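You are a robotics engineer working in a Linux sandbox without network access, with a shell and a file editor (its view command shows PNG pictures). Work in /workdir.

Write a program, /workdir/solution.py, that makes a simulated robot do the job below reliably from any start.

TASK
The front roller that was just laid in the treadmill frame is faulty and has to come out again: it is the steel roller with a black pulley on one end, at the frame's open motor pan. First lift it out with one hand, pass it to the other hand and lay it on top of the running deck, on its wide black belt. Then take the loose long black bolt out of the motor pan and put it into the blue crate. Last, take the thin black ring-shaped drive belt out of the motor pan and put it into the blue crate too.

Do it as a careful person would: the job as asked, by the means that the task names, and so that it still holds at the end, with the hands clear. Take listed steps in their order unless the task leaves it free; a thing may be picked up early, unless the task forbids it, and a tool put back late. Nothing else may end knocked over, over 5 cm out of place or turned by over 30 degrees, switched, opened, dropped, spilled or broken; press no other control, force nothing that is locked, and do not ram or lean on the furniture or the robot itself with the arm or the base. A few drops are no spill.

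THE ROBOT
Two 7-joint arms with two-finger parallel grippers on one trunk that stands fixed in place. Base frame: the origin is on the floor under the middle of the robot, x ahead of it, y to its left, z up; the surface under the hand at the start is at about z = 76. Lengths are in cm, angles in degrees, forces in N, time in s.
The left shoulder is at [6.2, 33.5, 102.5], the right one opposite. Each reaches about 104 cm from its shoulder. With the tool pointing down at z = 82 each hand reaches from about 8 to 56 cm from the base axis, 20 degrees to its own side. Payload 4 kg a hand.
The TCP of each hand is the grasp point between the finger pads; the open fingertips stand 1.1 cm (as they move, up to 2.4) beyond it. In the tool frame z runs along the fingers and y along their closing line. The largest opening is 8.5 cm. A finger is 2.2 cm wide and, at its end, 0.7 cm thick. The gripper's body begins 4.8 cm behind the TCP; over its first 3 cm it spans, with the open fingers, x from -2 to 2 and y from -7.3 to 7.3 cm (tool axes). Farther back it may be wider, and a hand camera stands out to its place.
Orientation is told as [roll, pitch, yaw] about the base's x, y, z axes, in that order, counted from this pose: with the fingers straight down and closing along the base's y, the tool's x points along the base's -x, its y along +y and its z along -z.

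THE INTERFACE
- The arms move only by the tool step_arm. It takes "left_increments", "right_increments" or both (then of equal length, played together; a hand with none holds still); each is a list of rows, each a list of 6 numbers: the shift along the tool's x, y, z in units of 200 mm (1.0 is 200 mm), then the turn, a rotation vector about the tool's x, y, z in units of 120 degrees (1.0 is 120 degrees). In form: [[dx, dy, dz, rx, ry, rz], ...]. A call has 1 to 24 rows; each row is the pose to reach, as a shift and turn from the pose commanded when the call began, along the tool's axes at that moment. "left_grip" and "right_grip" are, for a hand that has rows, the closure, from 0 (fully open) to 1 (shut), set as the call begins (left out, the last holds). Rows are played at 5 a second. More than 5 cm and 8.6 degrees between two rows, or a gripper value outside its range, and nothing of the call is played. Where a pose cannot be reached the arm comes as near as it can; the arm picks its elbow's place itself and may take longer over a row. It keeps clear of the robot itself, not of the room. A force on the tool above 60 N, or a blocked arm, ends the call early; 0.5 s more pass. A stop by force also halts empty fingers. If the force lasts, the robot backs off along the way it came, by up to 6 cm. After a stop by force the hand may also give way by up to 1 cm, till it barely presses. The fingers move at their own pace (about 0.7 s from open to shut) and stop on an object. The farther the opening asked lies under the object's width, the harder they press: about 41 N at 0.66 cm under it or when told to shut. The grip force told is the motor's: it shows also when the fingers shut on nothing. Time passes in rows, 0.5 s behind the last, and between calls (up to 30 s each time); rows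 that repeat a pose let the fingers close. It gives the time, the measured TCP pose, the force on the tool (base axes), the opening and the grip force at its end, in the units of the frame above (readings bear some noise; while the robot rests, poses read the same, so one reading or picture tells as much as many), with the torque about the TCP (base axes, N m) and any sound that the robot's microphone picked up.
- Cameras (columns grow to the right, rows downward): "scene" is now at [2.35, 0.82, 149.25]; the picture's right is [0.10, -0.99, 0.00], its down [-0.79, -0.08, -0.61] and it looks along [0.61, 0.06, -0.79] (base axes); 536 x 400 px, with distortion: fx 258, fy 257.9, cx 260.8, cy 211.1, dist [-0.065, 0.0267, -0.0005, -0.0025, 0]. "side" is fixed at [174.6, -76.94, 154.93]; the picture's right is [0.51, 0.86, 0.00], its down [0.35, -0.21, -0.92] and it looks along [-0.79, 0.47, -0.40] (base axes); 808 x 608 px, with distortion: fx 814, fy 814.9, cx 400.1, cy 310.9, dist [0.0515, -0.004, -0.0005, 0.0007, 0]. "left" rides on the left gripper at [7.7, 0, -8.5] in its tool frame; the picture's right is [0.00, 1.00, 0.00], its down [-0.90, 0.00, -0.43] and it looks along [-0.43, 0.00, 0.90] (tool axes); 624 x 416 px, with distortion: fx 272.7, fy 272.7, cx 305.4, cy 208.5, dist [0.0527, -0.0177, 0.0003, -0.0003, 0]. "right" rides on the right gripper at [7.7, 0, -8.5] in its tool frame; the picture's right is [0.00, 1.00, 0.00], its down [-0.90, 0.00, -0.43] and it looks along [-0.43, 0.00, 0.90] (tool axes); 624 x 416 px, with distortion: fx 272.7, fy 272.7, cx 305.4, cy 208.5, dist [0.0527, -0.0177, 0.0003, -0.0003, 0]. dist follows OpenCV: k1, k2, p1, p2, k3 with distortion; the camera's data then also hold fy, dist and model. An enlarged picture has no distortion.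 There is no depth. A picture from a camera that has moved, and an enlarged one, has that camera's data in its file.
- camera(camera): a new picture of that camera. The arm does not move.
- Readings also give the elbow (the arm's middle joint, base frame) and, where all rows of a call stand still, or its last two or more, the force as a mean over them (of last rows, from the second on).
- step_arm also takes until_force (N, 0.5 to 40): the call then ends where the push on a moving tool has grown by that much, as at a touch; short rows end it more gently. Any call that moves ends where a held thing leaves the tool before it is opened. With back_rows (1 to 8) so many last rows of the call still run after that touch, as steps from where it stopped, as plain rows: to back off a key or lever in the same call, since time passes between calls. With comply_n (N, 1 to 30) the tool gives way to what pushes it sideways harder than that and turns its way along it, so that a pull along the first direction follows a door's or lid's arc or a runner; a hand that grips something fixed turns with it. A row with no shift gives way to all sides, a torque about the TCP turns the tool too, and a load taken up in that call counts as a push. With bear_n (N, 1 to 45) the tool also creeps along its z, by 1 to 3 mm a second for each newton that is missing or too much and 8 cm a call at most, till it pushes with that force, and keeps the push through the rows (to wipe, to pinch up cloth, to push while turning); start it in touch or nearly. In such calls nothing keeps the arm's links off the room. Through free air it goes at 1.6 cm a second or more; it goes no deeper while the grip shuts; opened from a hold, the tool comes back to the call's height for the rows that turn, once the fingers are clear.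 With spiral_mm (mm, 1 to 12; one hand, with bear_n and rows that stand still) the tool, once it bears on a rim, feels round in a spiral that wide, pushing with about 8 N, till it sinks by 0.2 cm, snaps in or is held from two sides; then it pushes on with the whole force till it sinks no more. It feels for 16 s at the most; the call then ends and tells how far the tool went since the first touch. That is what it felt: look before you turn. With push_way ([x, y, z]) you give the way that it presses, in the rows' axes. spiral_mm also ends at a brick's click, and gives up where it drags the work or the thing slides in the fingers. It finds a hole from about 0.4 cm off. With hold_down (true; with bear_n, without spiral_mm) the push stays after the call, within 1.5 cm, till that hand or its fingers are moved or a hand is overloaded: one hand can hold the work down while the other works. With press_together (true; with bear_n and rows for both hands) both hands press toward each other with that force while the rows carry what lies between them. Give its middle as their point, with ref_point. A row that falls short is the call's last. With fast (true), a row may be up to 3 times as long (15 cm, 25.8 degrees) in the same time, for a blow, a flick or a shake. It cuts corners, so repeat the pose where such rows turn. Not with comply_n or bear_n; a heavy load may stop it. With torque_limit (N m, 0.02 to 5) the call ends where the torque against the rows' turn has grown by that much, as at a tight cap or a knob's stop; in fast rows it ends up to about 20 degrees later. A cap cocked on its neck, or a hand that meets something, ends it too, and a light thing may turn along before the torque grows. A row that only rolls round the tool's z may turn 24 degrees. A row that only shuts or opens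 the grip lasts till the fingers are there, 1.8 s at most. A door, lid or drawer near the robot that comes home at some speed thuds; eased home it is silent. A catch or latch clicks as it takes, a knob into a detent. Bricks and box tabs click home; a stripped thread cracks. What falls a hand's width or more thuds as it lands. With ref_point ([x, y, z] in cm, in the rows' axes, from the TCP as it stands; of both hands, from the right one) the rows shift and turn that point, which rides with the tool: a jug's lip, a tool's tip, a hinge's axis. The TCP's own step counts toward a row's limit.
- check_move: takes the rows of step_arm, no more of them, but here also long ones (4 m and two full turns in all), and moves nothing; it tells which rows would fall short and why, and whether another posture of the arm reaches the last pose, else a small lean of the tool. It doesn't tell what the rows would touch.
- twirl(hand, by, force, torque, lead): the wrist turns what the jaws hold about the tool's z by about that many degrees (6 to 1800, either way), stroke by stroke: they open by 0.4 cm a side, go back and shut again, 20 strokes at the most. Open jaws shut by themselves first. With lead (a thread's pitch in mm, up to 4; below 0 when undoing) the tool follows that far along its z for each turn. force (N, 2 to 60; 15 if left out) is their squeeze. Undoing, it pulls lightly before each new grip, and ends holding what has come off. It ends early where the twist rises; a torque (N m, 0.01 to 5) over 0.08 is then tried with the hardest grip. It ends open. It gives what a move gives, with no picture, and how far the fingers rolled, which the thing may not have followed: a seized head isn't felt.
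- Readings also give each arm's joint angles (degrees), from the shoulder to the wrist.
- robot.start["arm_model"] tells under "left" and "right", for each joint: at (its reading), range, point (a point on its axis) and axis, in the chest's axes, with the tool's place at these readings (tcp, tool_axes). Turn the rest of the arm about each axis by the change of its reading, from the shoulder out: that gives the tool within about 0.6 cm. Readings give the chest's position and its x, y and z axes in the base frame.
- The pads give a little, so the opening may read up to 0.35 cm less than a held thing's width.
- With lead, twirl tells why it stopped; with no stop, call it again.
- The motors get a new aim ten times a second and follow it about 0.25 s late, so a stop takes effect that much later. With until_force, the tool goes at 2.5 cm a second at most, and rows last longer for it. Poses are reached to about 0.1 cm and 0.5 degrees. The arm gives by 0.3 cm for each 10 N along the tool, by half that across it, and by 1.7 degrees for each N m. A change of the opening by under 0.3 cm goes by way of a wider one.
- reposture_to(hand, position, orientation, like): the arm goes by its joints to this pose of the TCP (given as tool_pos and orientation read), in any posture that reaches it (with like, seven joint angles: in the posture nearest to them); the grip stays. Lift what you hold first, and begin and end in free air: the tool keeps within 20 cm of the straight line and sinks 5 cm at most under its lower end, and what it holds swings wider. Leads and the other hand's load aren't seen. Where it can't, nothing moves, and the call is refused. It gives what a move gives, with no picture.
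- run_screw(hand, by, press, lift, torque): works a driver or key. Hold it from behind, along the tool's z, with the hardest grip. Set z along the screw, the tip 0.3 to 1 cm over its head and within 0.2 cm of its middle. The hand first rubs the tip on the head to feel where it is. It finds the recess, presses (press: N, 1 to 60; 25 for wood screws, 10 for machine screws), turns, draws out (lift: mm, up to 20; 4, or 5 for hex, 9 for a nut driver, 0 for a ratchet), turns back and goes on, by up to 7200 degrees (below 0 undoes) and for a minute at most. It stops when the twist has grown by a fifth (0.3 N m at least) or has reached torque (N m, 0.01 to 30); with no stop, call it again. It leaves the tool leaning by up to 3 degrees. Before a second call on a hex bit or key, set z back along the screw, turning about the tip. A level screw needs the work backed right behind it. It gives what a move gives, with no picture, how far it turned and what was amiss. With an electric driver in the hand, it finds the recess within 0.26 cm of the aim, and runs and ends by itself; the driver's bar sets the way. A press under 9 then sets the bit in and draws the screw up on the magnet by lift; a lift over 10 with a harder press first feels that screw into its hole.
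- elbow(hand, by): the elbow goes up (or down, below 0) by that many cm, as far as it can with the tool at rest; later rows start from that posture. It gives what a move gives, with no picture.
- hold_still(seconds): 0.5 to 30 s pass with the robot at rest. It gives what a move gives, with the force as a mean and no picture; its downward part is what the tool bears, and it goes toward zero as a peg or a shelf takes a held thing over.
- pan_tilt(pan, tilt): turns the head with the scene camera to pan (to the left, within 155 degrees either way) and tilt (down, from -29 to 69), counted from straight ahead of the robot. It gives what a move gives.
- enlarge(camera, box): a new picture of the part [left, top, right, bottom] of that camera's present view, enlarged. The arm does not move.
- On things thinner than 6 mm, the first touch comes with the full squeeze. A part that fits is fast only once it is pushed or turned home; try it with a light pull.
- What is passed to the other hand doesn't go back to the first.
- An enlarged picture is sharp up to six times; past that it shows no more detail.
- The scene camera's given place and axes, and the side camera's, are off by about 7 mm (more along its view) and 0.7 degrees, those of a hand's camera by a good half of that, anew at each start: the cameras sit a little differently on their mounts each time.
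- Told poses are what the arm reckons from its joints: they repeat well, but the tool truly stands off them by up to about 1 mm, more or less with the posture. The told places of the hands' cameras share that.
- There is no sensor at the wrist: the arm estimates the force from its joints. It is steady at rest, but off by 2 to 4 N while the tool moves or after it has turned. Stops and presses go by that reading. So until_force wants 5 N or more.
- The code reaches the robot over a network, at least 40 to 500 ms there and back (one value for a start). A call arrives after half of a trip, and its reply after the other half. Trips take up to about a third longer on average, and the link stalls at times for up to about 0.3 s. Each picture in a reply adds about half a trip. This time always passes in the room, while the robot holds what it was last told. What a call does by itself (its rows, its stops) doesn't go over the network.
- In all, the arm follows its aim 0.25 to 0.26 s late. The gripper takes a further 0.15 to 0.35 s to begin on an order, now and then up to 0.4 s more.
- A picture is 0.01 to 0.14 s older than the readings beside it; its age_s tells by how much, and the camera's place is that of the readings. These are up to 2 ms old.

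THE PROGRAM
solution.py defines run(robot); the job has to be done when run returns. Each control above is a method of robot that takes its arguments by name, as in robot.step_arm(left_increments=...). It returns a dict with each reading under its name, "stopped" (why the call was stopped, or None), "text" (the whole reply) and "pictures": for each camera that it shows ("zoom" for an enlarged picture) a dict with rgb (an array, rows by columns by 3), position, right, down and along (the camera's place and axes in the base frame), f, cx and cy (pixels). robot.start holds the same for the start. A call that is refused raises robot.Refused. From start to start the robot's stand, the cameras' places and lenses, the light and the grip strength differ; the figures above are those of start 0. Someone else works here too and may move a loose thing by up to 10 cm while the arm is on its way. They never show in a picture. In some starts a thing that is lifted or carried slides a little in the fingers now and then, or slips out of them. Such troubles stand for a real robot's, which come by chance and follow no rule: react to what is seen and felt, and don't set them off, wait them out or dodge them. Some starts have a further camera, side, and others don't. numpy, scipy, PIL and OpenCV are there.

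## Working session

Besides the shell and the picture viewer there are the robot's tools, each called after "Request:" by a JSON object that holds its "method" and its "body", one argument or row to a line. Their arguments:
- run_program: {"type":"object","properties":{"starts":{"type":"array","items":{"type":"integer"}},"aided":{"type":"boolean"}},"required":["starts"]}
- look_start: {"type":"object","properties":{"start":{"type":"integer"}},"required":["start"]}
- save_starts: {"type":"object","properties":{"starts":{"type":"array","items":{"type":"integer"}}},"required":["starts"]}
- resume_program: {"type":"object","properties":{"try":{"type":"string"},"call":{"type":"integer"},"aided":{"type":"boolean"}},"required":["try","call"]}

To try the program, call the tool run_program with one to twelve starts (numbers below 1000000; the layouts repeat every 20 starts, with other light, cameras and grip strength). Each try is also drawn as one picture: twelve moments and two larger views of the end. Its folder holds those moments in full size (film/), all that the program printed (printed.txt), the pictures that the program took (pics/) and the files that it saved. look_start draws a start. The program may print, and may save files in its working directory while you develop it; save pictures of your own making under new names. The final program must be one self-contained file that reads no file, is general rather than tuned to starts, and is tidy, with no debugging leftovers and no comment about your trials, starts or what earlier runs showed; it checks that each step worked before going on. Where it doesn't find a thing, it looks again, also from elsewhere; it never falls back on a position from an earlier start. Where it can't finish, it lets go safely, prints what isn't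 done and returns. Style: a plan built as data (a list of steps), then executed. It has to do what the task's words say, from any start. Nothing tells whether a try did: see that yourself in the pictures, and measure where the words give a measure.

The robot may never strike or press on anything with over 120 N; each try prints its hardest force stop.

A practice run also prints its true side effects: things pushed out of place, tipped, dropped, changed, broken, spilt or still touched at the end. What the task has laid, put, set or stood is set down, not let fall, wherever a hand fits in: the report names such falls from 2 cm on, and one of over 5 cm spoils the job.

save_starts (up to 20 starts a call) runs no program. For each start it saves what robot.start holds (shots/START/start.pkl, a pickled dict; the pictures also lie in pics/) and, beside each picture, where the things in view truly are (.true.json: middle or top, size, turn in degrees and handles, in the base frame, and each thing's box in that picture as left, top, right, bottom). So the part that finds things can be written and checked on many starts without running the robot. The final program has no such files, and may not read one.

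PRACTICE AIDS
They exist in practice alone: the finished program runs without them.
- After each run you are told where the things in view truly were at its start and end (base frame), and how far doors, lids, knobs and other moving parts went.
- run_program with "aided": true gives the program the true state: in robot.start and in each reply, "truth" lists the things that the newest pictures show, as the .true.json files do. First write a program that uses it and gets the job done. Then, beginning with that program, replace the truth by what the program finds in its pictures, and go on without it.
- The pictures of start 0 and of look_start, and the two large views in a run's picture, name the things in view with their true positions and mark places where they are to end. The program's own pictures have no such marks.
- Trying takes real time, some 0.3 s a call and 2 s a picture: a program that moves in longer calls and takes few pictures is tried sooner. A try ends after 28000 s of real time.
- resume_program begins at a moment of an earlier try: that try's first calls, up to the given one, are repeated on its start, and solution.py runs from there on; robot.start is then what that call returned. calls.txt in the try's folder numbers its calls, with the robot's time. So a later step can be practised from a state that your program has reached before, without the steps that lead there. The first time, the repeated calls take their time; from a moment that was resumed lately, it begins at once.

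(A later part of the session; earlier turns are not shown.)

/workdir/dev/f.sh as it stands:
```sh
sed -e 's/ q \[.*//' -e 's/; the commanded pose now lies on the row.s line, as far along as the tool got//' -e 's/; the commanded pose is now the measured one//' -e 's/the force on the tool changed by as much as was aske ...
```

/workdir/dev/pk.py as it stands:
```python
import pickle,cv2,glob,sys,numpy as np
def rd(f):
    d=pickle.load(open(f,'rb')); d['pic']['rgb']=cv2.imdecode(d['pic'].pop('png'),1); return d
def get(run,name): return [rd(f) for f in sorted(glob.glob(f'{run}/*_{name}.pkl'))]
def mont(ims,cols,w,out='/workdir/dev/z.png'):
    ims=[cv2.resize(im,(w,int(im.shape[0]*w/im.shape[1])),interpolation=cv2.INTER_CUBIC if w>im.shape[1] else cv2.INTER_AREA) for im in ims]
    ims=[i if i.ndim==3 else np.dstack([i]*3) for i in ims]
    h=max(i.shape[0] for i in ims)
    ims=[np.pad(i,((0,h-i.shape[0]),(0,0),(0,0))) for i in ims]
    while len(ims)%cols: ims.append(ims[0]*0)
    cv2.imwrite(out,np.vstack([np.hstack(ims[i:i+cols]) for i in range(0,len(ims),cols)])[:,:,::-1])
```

View /workdir/runs/008_start4/film.png

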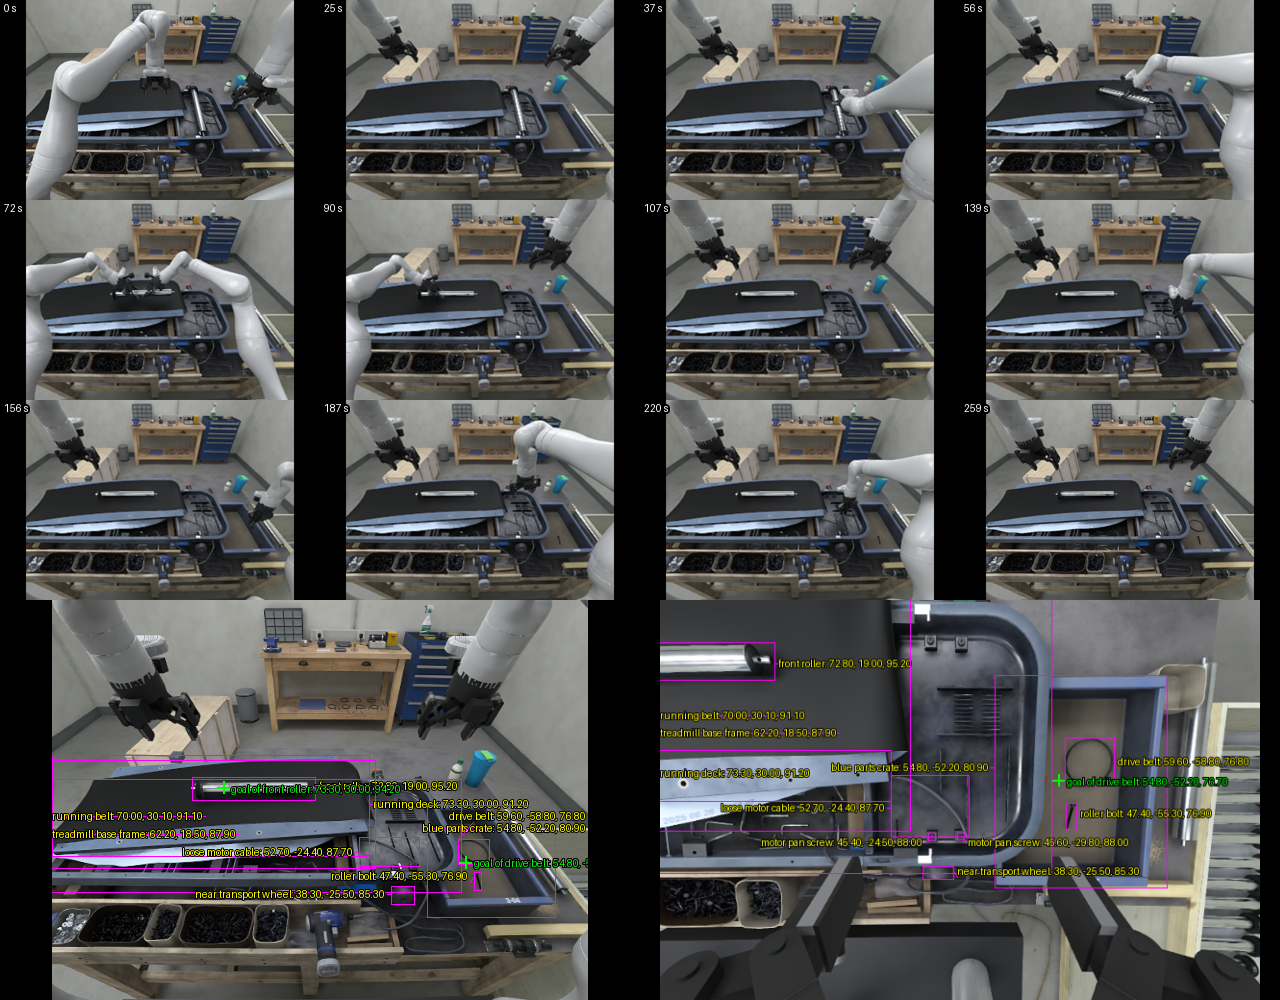

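```bash
cd /workdir; sed -n '1,/STEP find the crate for the bolt/p' runs/008_start4/log.txt | sh dev/f.sh | grep -v "roller 0.5" | cut -c1-170
```

```text
      TRUE front roller [63.4, -27.7, 90.9] -92.0 5 [85.8, 96.1]
      TRUE roller bolt [53.5, -35.1, 87.3] 0.0 86 [86.3, 88.4]
      TRUE blue parts crate [54.8, -52.2, 80.9] -90.0 0 [76.0, 85.8]
      TRUE drive belt [63.3, -36.0, 88.5] -90.0 9 [86.9, 90.1]
STEP get the left arm ready 0.6
  #1 8.3 l [52.63, 28.46, 125.98] [0.1, 18.9, -179.8] F [1.3, 1.0, -7.1] T [-0.32, 0.6, -0.47] gap 8.53 0.0
  #2 9.1 l [52.64, 28.45, 125.97] [0.1, 18.9, -179.9] F [1.1, 0.6, -6.9] T [-0.3, 0.57, -0.41] gap 8.53 0.0
  #3 pic 1 {'camera': 'left'} (416, 624, 3)
STEP get the right arm ready 1.0
  #4 18.3 r [52.7, -28.48, 125.9] [0.1, 18.9, 180.0] F [-0.6, 1.1, 0.9] T [-0.63, -0.31, 0.22] gap 8.53 0.1
  #5 19.1 r [52.67, -28.47, 125.95] [0.1, 19.0, 180.0] F [-0.2, 1.3, 1.1] T [-0.7, -0.24, 0.16] gap 8.53 0.0
  #6 pic 2 {'camera': 'right'} (416, 624, 3)
STEP find the motor pan 1.5
  #7 21.0 r [52.7, -22.19, 126.1] [10.2, 18.8, -177.1] F [0.0, 0.5, 1.5] T [-0.54, -0.25, 0.2] gap 8.53 0.1
  #8 pic 3 {'camera': 'right'} (416, 624, 3)
  #9 22.9 r [52.58, -34.79, 126.23] [-10.3, 18.8, 177.2] F [-0.3, 1.3, -0.1] T [-0.55, -0.28, 0.08] gap 8.53 0.1
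  #10 pic 4 {'camera': 'right'} (416, 624, 3)
    fit rim 0.6 2 [ 62.36 -30.16  89.93] [ 0.   0.  -0.7] d [-0.04 -0.08 -0.57] 0.75
    fit rim 0.3 2 [ 62.24 -30.35  89.69] [-0.   0.  -0.3] d [-0.12 -0.2  -0.25] 0.64
STEP find the running belt 2.4
  #11 25.3 l [60.59, 31.47, 124.96] [6.9, 21.6, -177.9] F [0.2, 0.8, -5.4] T [-0.39, 0.32, -0.33] gap 8.53 0.0
  #12 pic 5 {'camera': 'left'} (416, 624, 3)
    fit ine 1.5 1 [74.47 26.87 92.34] [ 0.   0.  92.5] d [-0.   -0.17  0.  ] 0.39
STEP lift the roller out with the right hand 2.5
  #13 27.4 r [56.78, -23.66, 117.81] [13.6, 13.4, -176.9] F [0.3, 0.8, 1.6] T [-0.56, -0.22, 0.22] gap 8.53 0.0
  #14 pic 6 {'camera': 'right'} (416, 624, 3)
  #15 29.5 r [51.18, -33.68, 116.76] [-7.1, 25.6, 177.4] F [-0.6, 1.3, -0.1] T [-0.65, -0.34, 0.19] gap 8.53 0.0
  #16 pic 7 {'camera': 'right'} (416, 624, 3)
  #17 31.5 r [60.85, -33.65, 118.44] [-6.6, 5.9, 178.9] F [-1.7, 0.0, 0.1] T [-0.37, -0.5, 0.09] gap 8.53 0.1
  #18 pic 8 {'camera': 'right'} (416, 624, 3)
    fit roller 0.2 3 [ 60.81 -27.6   90.65] [ -0.1   3.6 177.7] d [ 0.57 -0.03  0.64] 0.61
    fit roller 0.2 3 [ 63.19 -27.71  90.78] [ 0.1 -3.7 -2.3] d [0.99 0.17 0.42] 0.62
    fit roller 0.2 3 [ 63.2  -27.71  90.77] [ 0.1 -3.6 -2.3] d [1.   0.18 0.39] 0.62
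    fit roller 0.2 3 [ 60.81 -27.6   90.65] [ -0.1   3.7 177.7] d [ 0.58 -0.03  0.64] 0.61
  #19 37.1 r [61.58, -27.52, 97.21] [-0.4, 49.4, 177.5] F [1.0, 1.5, 1.6] T [-0.66, 0.05, 0.12] gap 5.8 0.1
  #20 pic 9 {'camera': 'right'} (416, 624, 3)
    fit roller 0.3 1 [ 63.04 -27.77  90.46] [-1.  -3.3 -1.8] d [-0.17 -0.07 -0.3 ] 0.47
  #21 40.5 r [61.57, -27.64, 92.13] [-0.3, 49.8, 177.5] F [-2.1, -0.7, 1.0] T [0.13, -0.13, 0.2] gap 5.8 0.0
  #22 41.8 r [61.57, -27.65, 92.24] [-0.3, 49.8, 177.5] F [-1.5, -0.6, -0.6] T [0.16, -0.23, 0.17] gap 4.84 0.1
  #23 44.0 r [61.52, -27.61, 90.85] [-0.3, 49.7, 177.5] F [0.5, 0.8, 0.9] T [-0.14, 0.16, -0.29] gap 4.84 0.1
  #24 46.0 r [61.63, -27.75, 90.86] [-0.1, 49.7, 177.5] F [1.0, -1.5, 0.3] T [-0.12, 0.02, -0.13] gap 4.16 19.5
  #25 51.0 r [61.66, -27.64, 98.81] [0.0, 49.5, 178.1] F [-1.6, -0.4, -15.2] T [0.04, 0.13, 0.09] gap 4.16 19.6
STEP pass the roller to the left hand 5.0
  #26 56.5 r [66.79, -5.79, 98.91] [-1.0, 33.6, -121.4] F [-1.2, -0.9, -12.7] T [0.12, -0.02, 0.09] gap 4.16 19.9
  #27 61.1 r [69.53, 6.15, 98.93] [0.0, 46.1, -88.0] F [-2.0, -1.3, -15.5] T [0.16, 0.04, -0.28] gap 4.12 19.1
  #28 66.2 l [68.79, 18.79, 106.83] [0.0, 45.9, 92.4] F [-0.6, -0.4, -5.4] T [-0.64, 0.27, -0.14] gap 8.53 0.1
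  #28 66.2 r [69.62, 6.09, 98.89] [0.0, 46.1, -88.0] F [-2.0, -1.0, -15.1] T [0.2, -0.12, -0.25] gap 4.12 18.6
  #29 pic 10 {'camera': 'right'} (416, 624, 3)
      TRUE front roller [69.6, 7.9, 98.6] 2.0 9 [94.1, 103.1]
      TRUE drive belt [63.4, -36.1, 88.5] -90.0 9 [86.9, 90.1]
  #30 pic 11 {'camera': 'left'} (416, 624, 3)
    fit roller 0.3 2 [69.63  6.71 98.56] [ 0.   1.7 92.1] d [-0.87 -0.17 -0.33] 0.25
  #31 68.8 l [69.25, 13.21, 104.14] [0.1, 45.9, 92.5] F [0.0, -0.3, -5.3] T [-0.71, 0.54, -0.25] gap 7.04 0.0
  #31 68.8 r [69.62, 6.09, 98.88] [0.0, 46.1, -88.0] F [-0.7, -0.2, -15.3] T [0.13, 0.1, -0.09] gap 4.12 18.5
  #32 72.4 l [69.26, 11.75, 99.04] [0.1, 45.9, 92.0] F [0.2, -0.2, 0.4] T [0.16, -0.09, -0.1] gap 7.04 0.0
  #32 72.4 r [69.62, 6.09, 98.88] [0.0, 46.1, -88.0] F [-2.0, -1.4, -14.4] T [0.15, 0.01, -0.26] gap 4.12 18.9
  #33 74.3 l [69.36, 11.83, 99.05] [-0.2, 45.9, 92.0] F [2.2, -1.0, 0.4] T [0.14, -0.1, 0.08] gap 4.12 20.2
  #33 74.3 r [69.54, 6.12, 98.85] [0.0, 46.1, -87.9] F [-3.1, -1.8, -14.8] T [0.23, 0.2, -0.01] gap 4.12 19.4
STEP take the right hand off the roller 5.3
  #34 76.4 l [69.23, 11.74, 98.66] [0.4, 45.7, 92.2] F [-0.2, 0.2, -6.2] T [0.29, -0.06, 0.01] gap 4.12 20.2
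  #34 76.4 r [69.59, 6.1, 98.81] [0.6, 46.0, -87.4] F [-2.3, -0.1, -0.7] T [0.29, -0.09, -0.29] gap 6.12 0.0
  #35 78.6 l [69.23, 11.73, 98.66] [0.4, 45.7, 92.2] F [0.0, -1.2, -6.6] T [0.36, -0.13, 0.15] gap 4.12 20.4
  #35 78.6 r [69.77, 0.33, 108.41] [0.7, 46.0, -87.4] F [-1.4, -1.6, -2.8] T [0.81, 0.02, -0.2] gap 6.12 0.1
  #36 84.0 l [69.23, 11.74, 98.65] [0.4, 45.7, 92.2] F [0.2, -1.0, -6.6] T [0.19, 0.02, -0.06] gap 4.12 19.8
  #36 84.0 r [52.81, -28.59, 125.87] [-0.3, 18.6, 180.0] F [0.2, -1.2, -0.9] T [0.21, -0.05, 0.08] gap 8.53 0.1
STEP have the roller in the left hand 5.4
STEP lay the roller on the running belt 5.4
  #37 86.3 l [72.75, 23.06, 99.07] [-0.5, 43.7, 92.1] F [-0.7, -0.6, -6.8] T [0.29, -0.09, 0.31] gap 4.12 19.3
  #38 90.5 l [72.79, 22.95, 95.81] [-1.2, 44.4, 91.5] F [0.5, -0.7, -0.3] T [-0.17, 0.07, -0.25] gap 4.12 19.7
  #39 91.9 l [72.68, 23.06, 95.83] [-0.6, 43.9, 92.0] F [1.6, 0.5, 0.0] T [-0.05, 0.21, -0.21] gap 6.08 0.0
  #40 93.8 l [72.72, 23.04, 104.64] [-0.5, 43.8, 92.0] F [0.3, -0.3, -0.5] T [0.05, 0.03, -0.15] gap 6.08 0.1
STEP see the roller on the running belt 5.4
  #41 98.8 l [67.43, 25.24, 117.86] [15.2, 13.5, -176.2] F [1.5, 0.7, -1.7] T [-0.15, 0.37, -0.27] gap 8.48 0.0
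  #42 pic 12 {'camera': 'left'} (416, 624, 3)
      TRUE front roller [72.8, 19.0, 95.2] 2.0 15 [89.9, 100.5]
  #43 100.9 l [62.02, 15.47, 116.74] [-8.1, 26.4, 177.2] F [2.5, 1.5, -0.8] T [-0.23, 0.42, -0.34] gap 8.48 0.0
  #44 pic 13 {'camera': 'left'} (416, 624, 3)
  #45 102.5 l [66.02, 17.31, 117.24] [-3.4, 17.1, 179.3] F [2.4, 0.9, -1.6] T [-0.26, 0.55, -0.26] gap 8.48 0.1
  #46 pic 14 {'camera': 'left'} (416, 624, 3)
    fit roller 0.2 3 [73.12 16.41 95.12] [  0.    3.1 -86.6] d [ 0.02 -0.17  0.18] 0.75
    fit roller 0.2 3 [72.96 19.02 95.26] [-0.1 -2.9 93.3] d [0.15 0.17 0.28] 0.79
    fit roller 0.2 3 [72.96 19.02 95.25] [-0.  -2.9 93.3] d [-0.74  0.19  0.66] 0.79
    fit roller 0.2 3 [73.12 16.4  95.11] [ -0.    3.2 -86.6] d [ 0.02 -0.16  0.16] 0.75
  #47 107.5 l [52.72, 28.51, 125.99] [-0.1, 19.1, 179.9] F [2.1, 0.6, -0.7] T [-0.1, 0.45, -0.3] gap 8.48 0.1
STEP find the crate for the bolt 8.1
```

```bash
cd /workdir; sed -n '/STEP find the crate for the bolt/,$p' runs/008_start4/log.txt | sh dev/f.sh | grep -v "rim 0.5\|bolt 0.2 [23]\|ring 0.25\|gap 8.5" | sed 's/ T \[[^]]*\]//' | cut -c1-150; cd dev; python3 -c "
from pk import *
import glob
fs=sorted(glob.glob('../runs/008_start4/*.pkl'))
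ims=[rd(fs[i-1])['pic']['rgb'] for i in (9,10,11,23,24,35,36,12,6)]
mont(ims,3,520)
"
```

```text
STEP find the crate for the bolt 8.1
  #49 pic 15 {'camera': 'right'} (416, 624, 3)
  #51 pic 16 {'camera': 'right'} (416, 624, 3)
    fit rim 0.3 2 [ 54.63 -51.86  85.53] [ 0.   0.  -0.3] d [ 0.01 -0.04 -0.08] 0.57
    fit rim 0.3 2 [ 54.64 -51.87  85.53] [ 0.   0.  -0.3] d [ 0.01 -0.04 -0.09] 0.57
    fit rim 0.3 2 [ 49.56 -48.16  83.44] [  0.    0.  -90.3] d [ 0.68 -0.53 -1.75] 0.23
STEP take the bolt out of the motor pan 10.0
  #53 pic 17 {'camera': 'right', 'box': [196, 0, 399, 306]} (414, 624, 3)
  #55 pic 18 {'camera': 'right', 'box': [215, 0, 401, 315]} (414, 624, 3)
  #57 pic 19 {'camera': 'right', 'box': [188, 0, 427, 284]} (414, 624, 3)
    fit bolt 0.12 3 [ 53.26 -34.98  87.25] [-0.  -3.  81.4] d [-0.01  0.03 -0.02] 0.78
    fit bolt 0.12 3 [ 53.15 -35.68  87.17] [  0.    1.8 -98.9] d [ 0.   -0.01  0.02] 0.63
    fit bolt 0.12 3 [ 62.36 -41.45  88.19] [ -0.5 -12.6   3.3] d [-0.18 -0.08 -0.04] 0.3
    fit bolt 0.12 3 [ 62.01 -41.41  88.25] [  0.5  -7.6 175.6] d [ 0.15  0.07 -0.14] 0.3
    fit bolt 0.12 3 [ 57.7  -26.55  87.73] [0.1 2.9 0.5] d [-0.23  0.01 -0.27] 0.26
    fit bolt 0.12 3 [ 58.89 -26.6   87.91] [  -0.1   -9.2 -177.9] d [-0.06  0.06 -0.08] 0.3
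    fit bolt 0.12 3 [ 71.41 -29.86  87.64] [-0.  -3.5 88.7] d [ 0.05 -0.   -0.11] 0.29
    fit bolt 0.12 3 [ 71.39 -29.77  88.21] [  0.    0.4 -91.4] d [ 0.22 -0.    0.41] 0.32
  #59 pic 20 {'camera': 'right', 'box': [229, 73, 369, 225]} (414, 624, 3)
  #61 pic 21 {'camera': 'right', 'box': [237, 81, 376, 223]} (414, 624, 3)
  #63 pic 22 {'camera': 'right', 'box': [230, 71, 385, 216]} (414, 624, 3)
    fit bolt 0.12 3 [ 53.24 -35.02  87.04] [-0.  -7.7 81.1] d [ 0.05 -0.01  0.37] 0.76
    fit bolt 0.12 3 [ 53.12 -35.77  86.94] [  0.   -2.1 -99.2] d [ 0.   -0.   -0.02] 0.62
  #64 139.5 r [53.34, -34.89, 96.68] [-0.1, -0.4, -99.0] F [-2.3, -1.9, 0.4] gap 2.6 0.1
  #65 pic 23 {'camera': 'right'} (416, 624, 3)
    fit bolt 0.2 1 [ 53.3  -34.95  87.59] [-0.3 -9.2 80.3] d [ 0.15 -0.04  0.53] 0.42
  #66 145.5 r [53.31, -34.85, 89.22] [0.1, 0.2, -98.6] F [0.6, 1.0, 1.4] gap 2.6 0.7
  #67 146.3 r [53.25, -34.87, 89.52] [0.2, 0.2, -98.6] F [-0.6, 0.0, -0.1] gap 2.6 0.1
  #68 147.6 r [53.25, -34.88, 89.52] [0.2, 0.2, -98.6] F [-0.5, 0.2, -0.1] gap 0.52 17.6
  #69 149.4 r [53.24, -34.92, 90.99] [0.2, 0.2, -98.6] F [-0.1, 0.0, -2.1] gap 0.52 17.9
  #70 150.9 r [53.25, -34.86, 95.77] [0.2, 0.2, -98.6] F [0.9, -0.3, -1.7] gap 0.52 17.7
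STEP set the bolt down in the crate 14.3
  #71 156.4 r [47.65, -55.26, 95.65] [-0.1, 0.0, 170.3] F [1.5, 2.6, -1.0] gap 0.52 17.9
  #72 157.3 r [47.65, -55.32, 95.6] [-0.1, -0.1, 169.9] F [1.6, 1.2, -1.2] gap 0.52 17.8
  #73 pic 24 {'camera': 'right'} (416, 624, 3)
      TRUE roller bolt [47.5, -55.2, 93.5] -92.0 87 [92.5, 94.4]
    fit rim 0.4 1 [ 54.81 -52.27  85.1 ] [ 0.   0.  -1.1] d [ 0.17 -0.41 -0.43] 0.24
  #74 164.6 r [47.53, -55.33, 80.57] [-0.1, -0.1, 169.9] F [-0.4, -1.1, 1.2] gap 0.52 17.8
  #75 166.8 r [47.56, -55.37, 79.0] [-0.1, 0.0, 169.9] F [-0.1, 0.4, 0.4] gap 0.52 17.6
  #76 167.8 r [47.6, -55.38, 79.3] [0.0, 0.0, 169.9] F [-0.2, -0.6, -0.7] gap 0.52 17.8
  #77 169.1 r [47.58, -55.38, 79.28] [-0.1, 0.0, 169.9] F [-0.4, 0.8, -0.3] gap 2.48 0.1
  #78 172.3 r [47.58, -55.31, 97.7] [-0.1, 0.0, 169.9] F [-0.1, 0.0, -1.3] gap 2.48 0.0
STEP see the bolt in the crate 14.6
  #79 174.0 r [42.05, -52.57, 100.65] [7.3, 14.1, -178.0] F [0.6, 0.3, 0.2] gap 8.48 0.1
  #80 pic 25 {'camera': 'right', 'box': [204, 50, 395, 241]} (414, 624, 3)
      TRUE roller bolt [47.4, -55.3, 76.9] -89.0 86 [75.9, 77.9]
  #81 175.7 r [42.04, -58.11, 100.64] [-6.9, 13.7, 178.0] F [-0.2, 1.9, -0.5] gap 8.48 0.0
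  #82 pic 26 {'camera': 'right', 'box': [213, 48, 405, 239]} (414, 624, 3)
    fit bolt 0.12 2 [ 47.13 -55.21  76.68] [  0.2  -2.1 -10.9] d [-0.02  0.02 -0.05] 0.97
    fit bolt 0.12 2 [ 46.61 -55.11  76.66] [ -0.3   3.5 169.4] d [-0.08 -0.    0.24] 0.75
    fit bolt 0.12 2 [ 47.15 -55.24  76.51] [  0.1  -1.9 166.7] d [ 0.26  0.2  -0.04] 0.72
    fit bolt 0.12 2 [ 49.12 -55.71  76.62] [ -0.5  11.8 -32.7] d [ 0.06  0.05 -0.19] 0.19
STEP find the crate for the drive belt 15.8
  #83 179.2 r [53.68, -50.99, 117.75] [9.4, 13.9, -177.8] F [-0.3, 0.5, -1.4] gap 8.48 0.0
  #84 pic 27 {'camera': 'right'} (416, 624, 3)
  #85 181.2 r [53.72, -61.68, 117.78] [-9.6, 13.9, 177.8] F [1.0, 0.9, -0.6] gap 8.48 0.1
  #86 pic 28 {'camera': 'right'} (416, 624, 3)
    fit rim 0.3 2 [ 54.58 -51.84  85.55] [-0.   0.  -0.3] d [-0.01 -0.03 -0.1 ] 0.57
    fit rim 0.3 2 [ 54.51 -62.36  85.56] [ 0.   0.  -0.3] d [ 0.09 -0.07 -0.15] 0.32
    fit rim 0.3 2 [ 54.58 -51.84  85.55] [ 0.   0.  -0.3] d [0.48 0.32 0.03] 0.57
STEP take the drive belt out of the motor pan 17.9
  #87 186.8 r [56.74, -25.71, 109.73] [14.2, 13.4, -176.6] F [0.9, -1.2, 0.3] gap 8.48 0.1
  #88 pic 29 {'camera': 'right', 'box': [192, 0, 398, 305]} (414, 624, 3)
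  #89 188.9 r [52.0, -34.19, 108.83] [-7.6, 25.5, 177.7] F [-1.0, 0.9, -1.1] gap 8.48 0.0
  #90 pic 30 {'camera': 'right', 'box': [216, 0, 403, 313]} (414, 624, 3)
  #91 191.0 r [61.85, -34.23, 110.86] [-6.7, 2.5, 178.9] F [-1.5, 0.5, -0.1] gap 8.48 0.0
  #92 pic 31 {'camera': 'right', 'box': [189, 0, 426, 286]} (414, 624, 3)
    fit ring 0.15 3 [ 63.07 -36.1   88.54] [ 2.7 -6.6 81.1] d [ 0.22 -0.07  0.25] 0.54
    fit ring 0.15 3 [ 49.59 -35.85  86.4 ] [  2.9  -9.9 155.7] d [-0.21 -0.3   0.84] 0.26
    fit ring 0.15 3 [ 51.12 -20.74  87.63] [-7.6  1.1 43.6] d [ 0.05  0.08 -0.07] 0.26
    fit ring 0.15 3 [ 53.21 -35.58  88.79] [ 15.9 -13.9 178.8] d [-0.02 -0.23  0.96] 0.22
  #93 204.5 r [57.63, -32.13, 101.17] [18.0, 13.2, -175.7] F [2.2, -0.3, 0.1] gap 8.48 0.1
  #94 pic 32 {'camera': 'right', 'box': [190, 28, 396, 254]} (414, 624, 3)
  #95 206.8 r [54.35, -37.93, 99.49] [-9.9, 29.0, 176.4] F [-0.3, 0.6, -1.7] gap 8.48 0.1
  #96 pic 33 {'camera': 'right', 'box': [209, 47, 409, 254]} (414, 624, 3)
  #97 209.2 r [61.31, -38.21, 102.47] [-8.8, -1.3, 179.1] F [-0.9, 0.1, -0.2] gap 8.48 0.2
  #98 pic 34 {'camera': 'right', 'box': [193, 31, 427, 241]} (414, 624, 3)
    fit ring 0.15 3 [ 63.26 -36.13  88.57] [  1.8   5.9 -12.2] d [-0.19  0.03  0.33] 0.56
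  #99 214.1 r [60.85, -31.77, 96.66] [0.0, -0.2, -152.0] F [-0.5, -0.9, 0.4] gap 2.65 0.0
  #100 pic 35 {'camera': 'right'} (416, 624, 3)
    fit ring 0.2 1 [ 63.15 -35.97  88.52] [  0.8   4.  -13.3] d [-0.14  0.13 -0.07] 0.45
  #101 219.8 r [60.9, -31.9, 90.38] [-0.1, -0.2, -152.1] F [0.8, -0.1, 3.4] gap 2.65 0.3
  #102 221.3 r [60.89, -31.73, 90.45] [-0.2, 0.3, -152.4] F [-0.2, 2.9, 3.6] gap 0.41 15.9
  #103 223.1 r [60.93, -31.8, 91.68] [-0.1, 0.3, -152.4] F [-0.4, -1.1, -1.5] gap 0.41 15.8
  #104 224.3 r [60.87, -31.82, 95.83] [-0.1, 0.3, -152.4] F [0.8, -0.7, -0.9] gap 0.41 16.3
STEP set the drive belt down in the crate 32.7
  #105 228.7 r [54.61, -58.38, 95.67] [-0.1, 0.0, -90.0] F [1.1, -0.2, -1.2] gap 0.41 16.1
  #106 pic 36 {'camera': 'right'} (416, 624, 3)
      TRUE drive belt [59.7, -58.8, 94.4] -34.0 3 [93.6, 95.2]
    fit rim 0.4 1 [ 54.3  -52.22  85.29] [0.  0.  0.2] d [-0.28 -0.38 -0.27] 0.33
  #107 236.1 r [54.48, -58.36, 80.6] [-0.1, 0.0, -90.0] F [-0.7, 0.7, 0.6] gap 0.41 15.6
  #108 238.5 r [54.55, -58.32, 78.73] [-0.1, 0.0, -90.0] F [0.3, -0.8, 1.6] gap 0.41 15.9
  #109 239.4 r [54.52, -58.38, 79.08] [-0.1, 0.0, -90.1] F [0.2, -0.1, -1.1] gap 0.41 15.6
  #110 240.6 r [54.55, -58.37, 79.04] [-0.1, 0.0, -90.0] F [0.0, -0.7, -0.8] gap 2.39 0.0
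  #111 243.9 r [54.58, -58.34, 97.77] [0.0, 0.0, -90.0] F [0.8, -0.7, -1.9] gap 2.39 0.1
STEP see the drive belt in the crate 33.2
  #113 pic 37 {'camera': 'right', 'box': [205, 49, 397, 241]} (414, 624, 3)
      TRUE drive belt [59.6, -58.8, 76.8] -35.0 0 [76.4, 77.3]
  #115 pic 38 {'camera': 'right', 'box': [214, 48, 405, 240]} (414, 624, 3)
    fit ring 0.15 2 [ 59.23 -58.97  75.75] [ -1.8 -10.3  81.7] d [-0.05  0.05 -1.02] 0.61
    fit ring 0.15 2 [ 59.32 -59.09  76.01] [ -5.2  12.3 -90.2] d [-0.23 -0.08 -0.64] 0.61
STEP take the hands clear 37.2
!! Done: the roller lies on the running belt; the bolt and the drive belt are in the crate.
```

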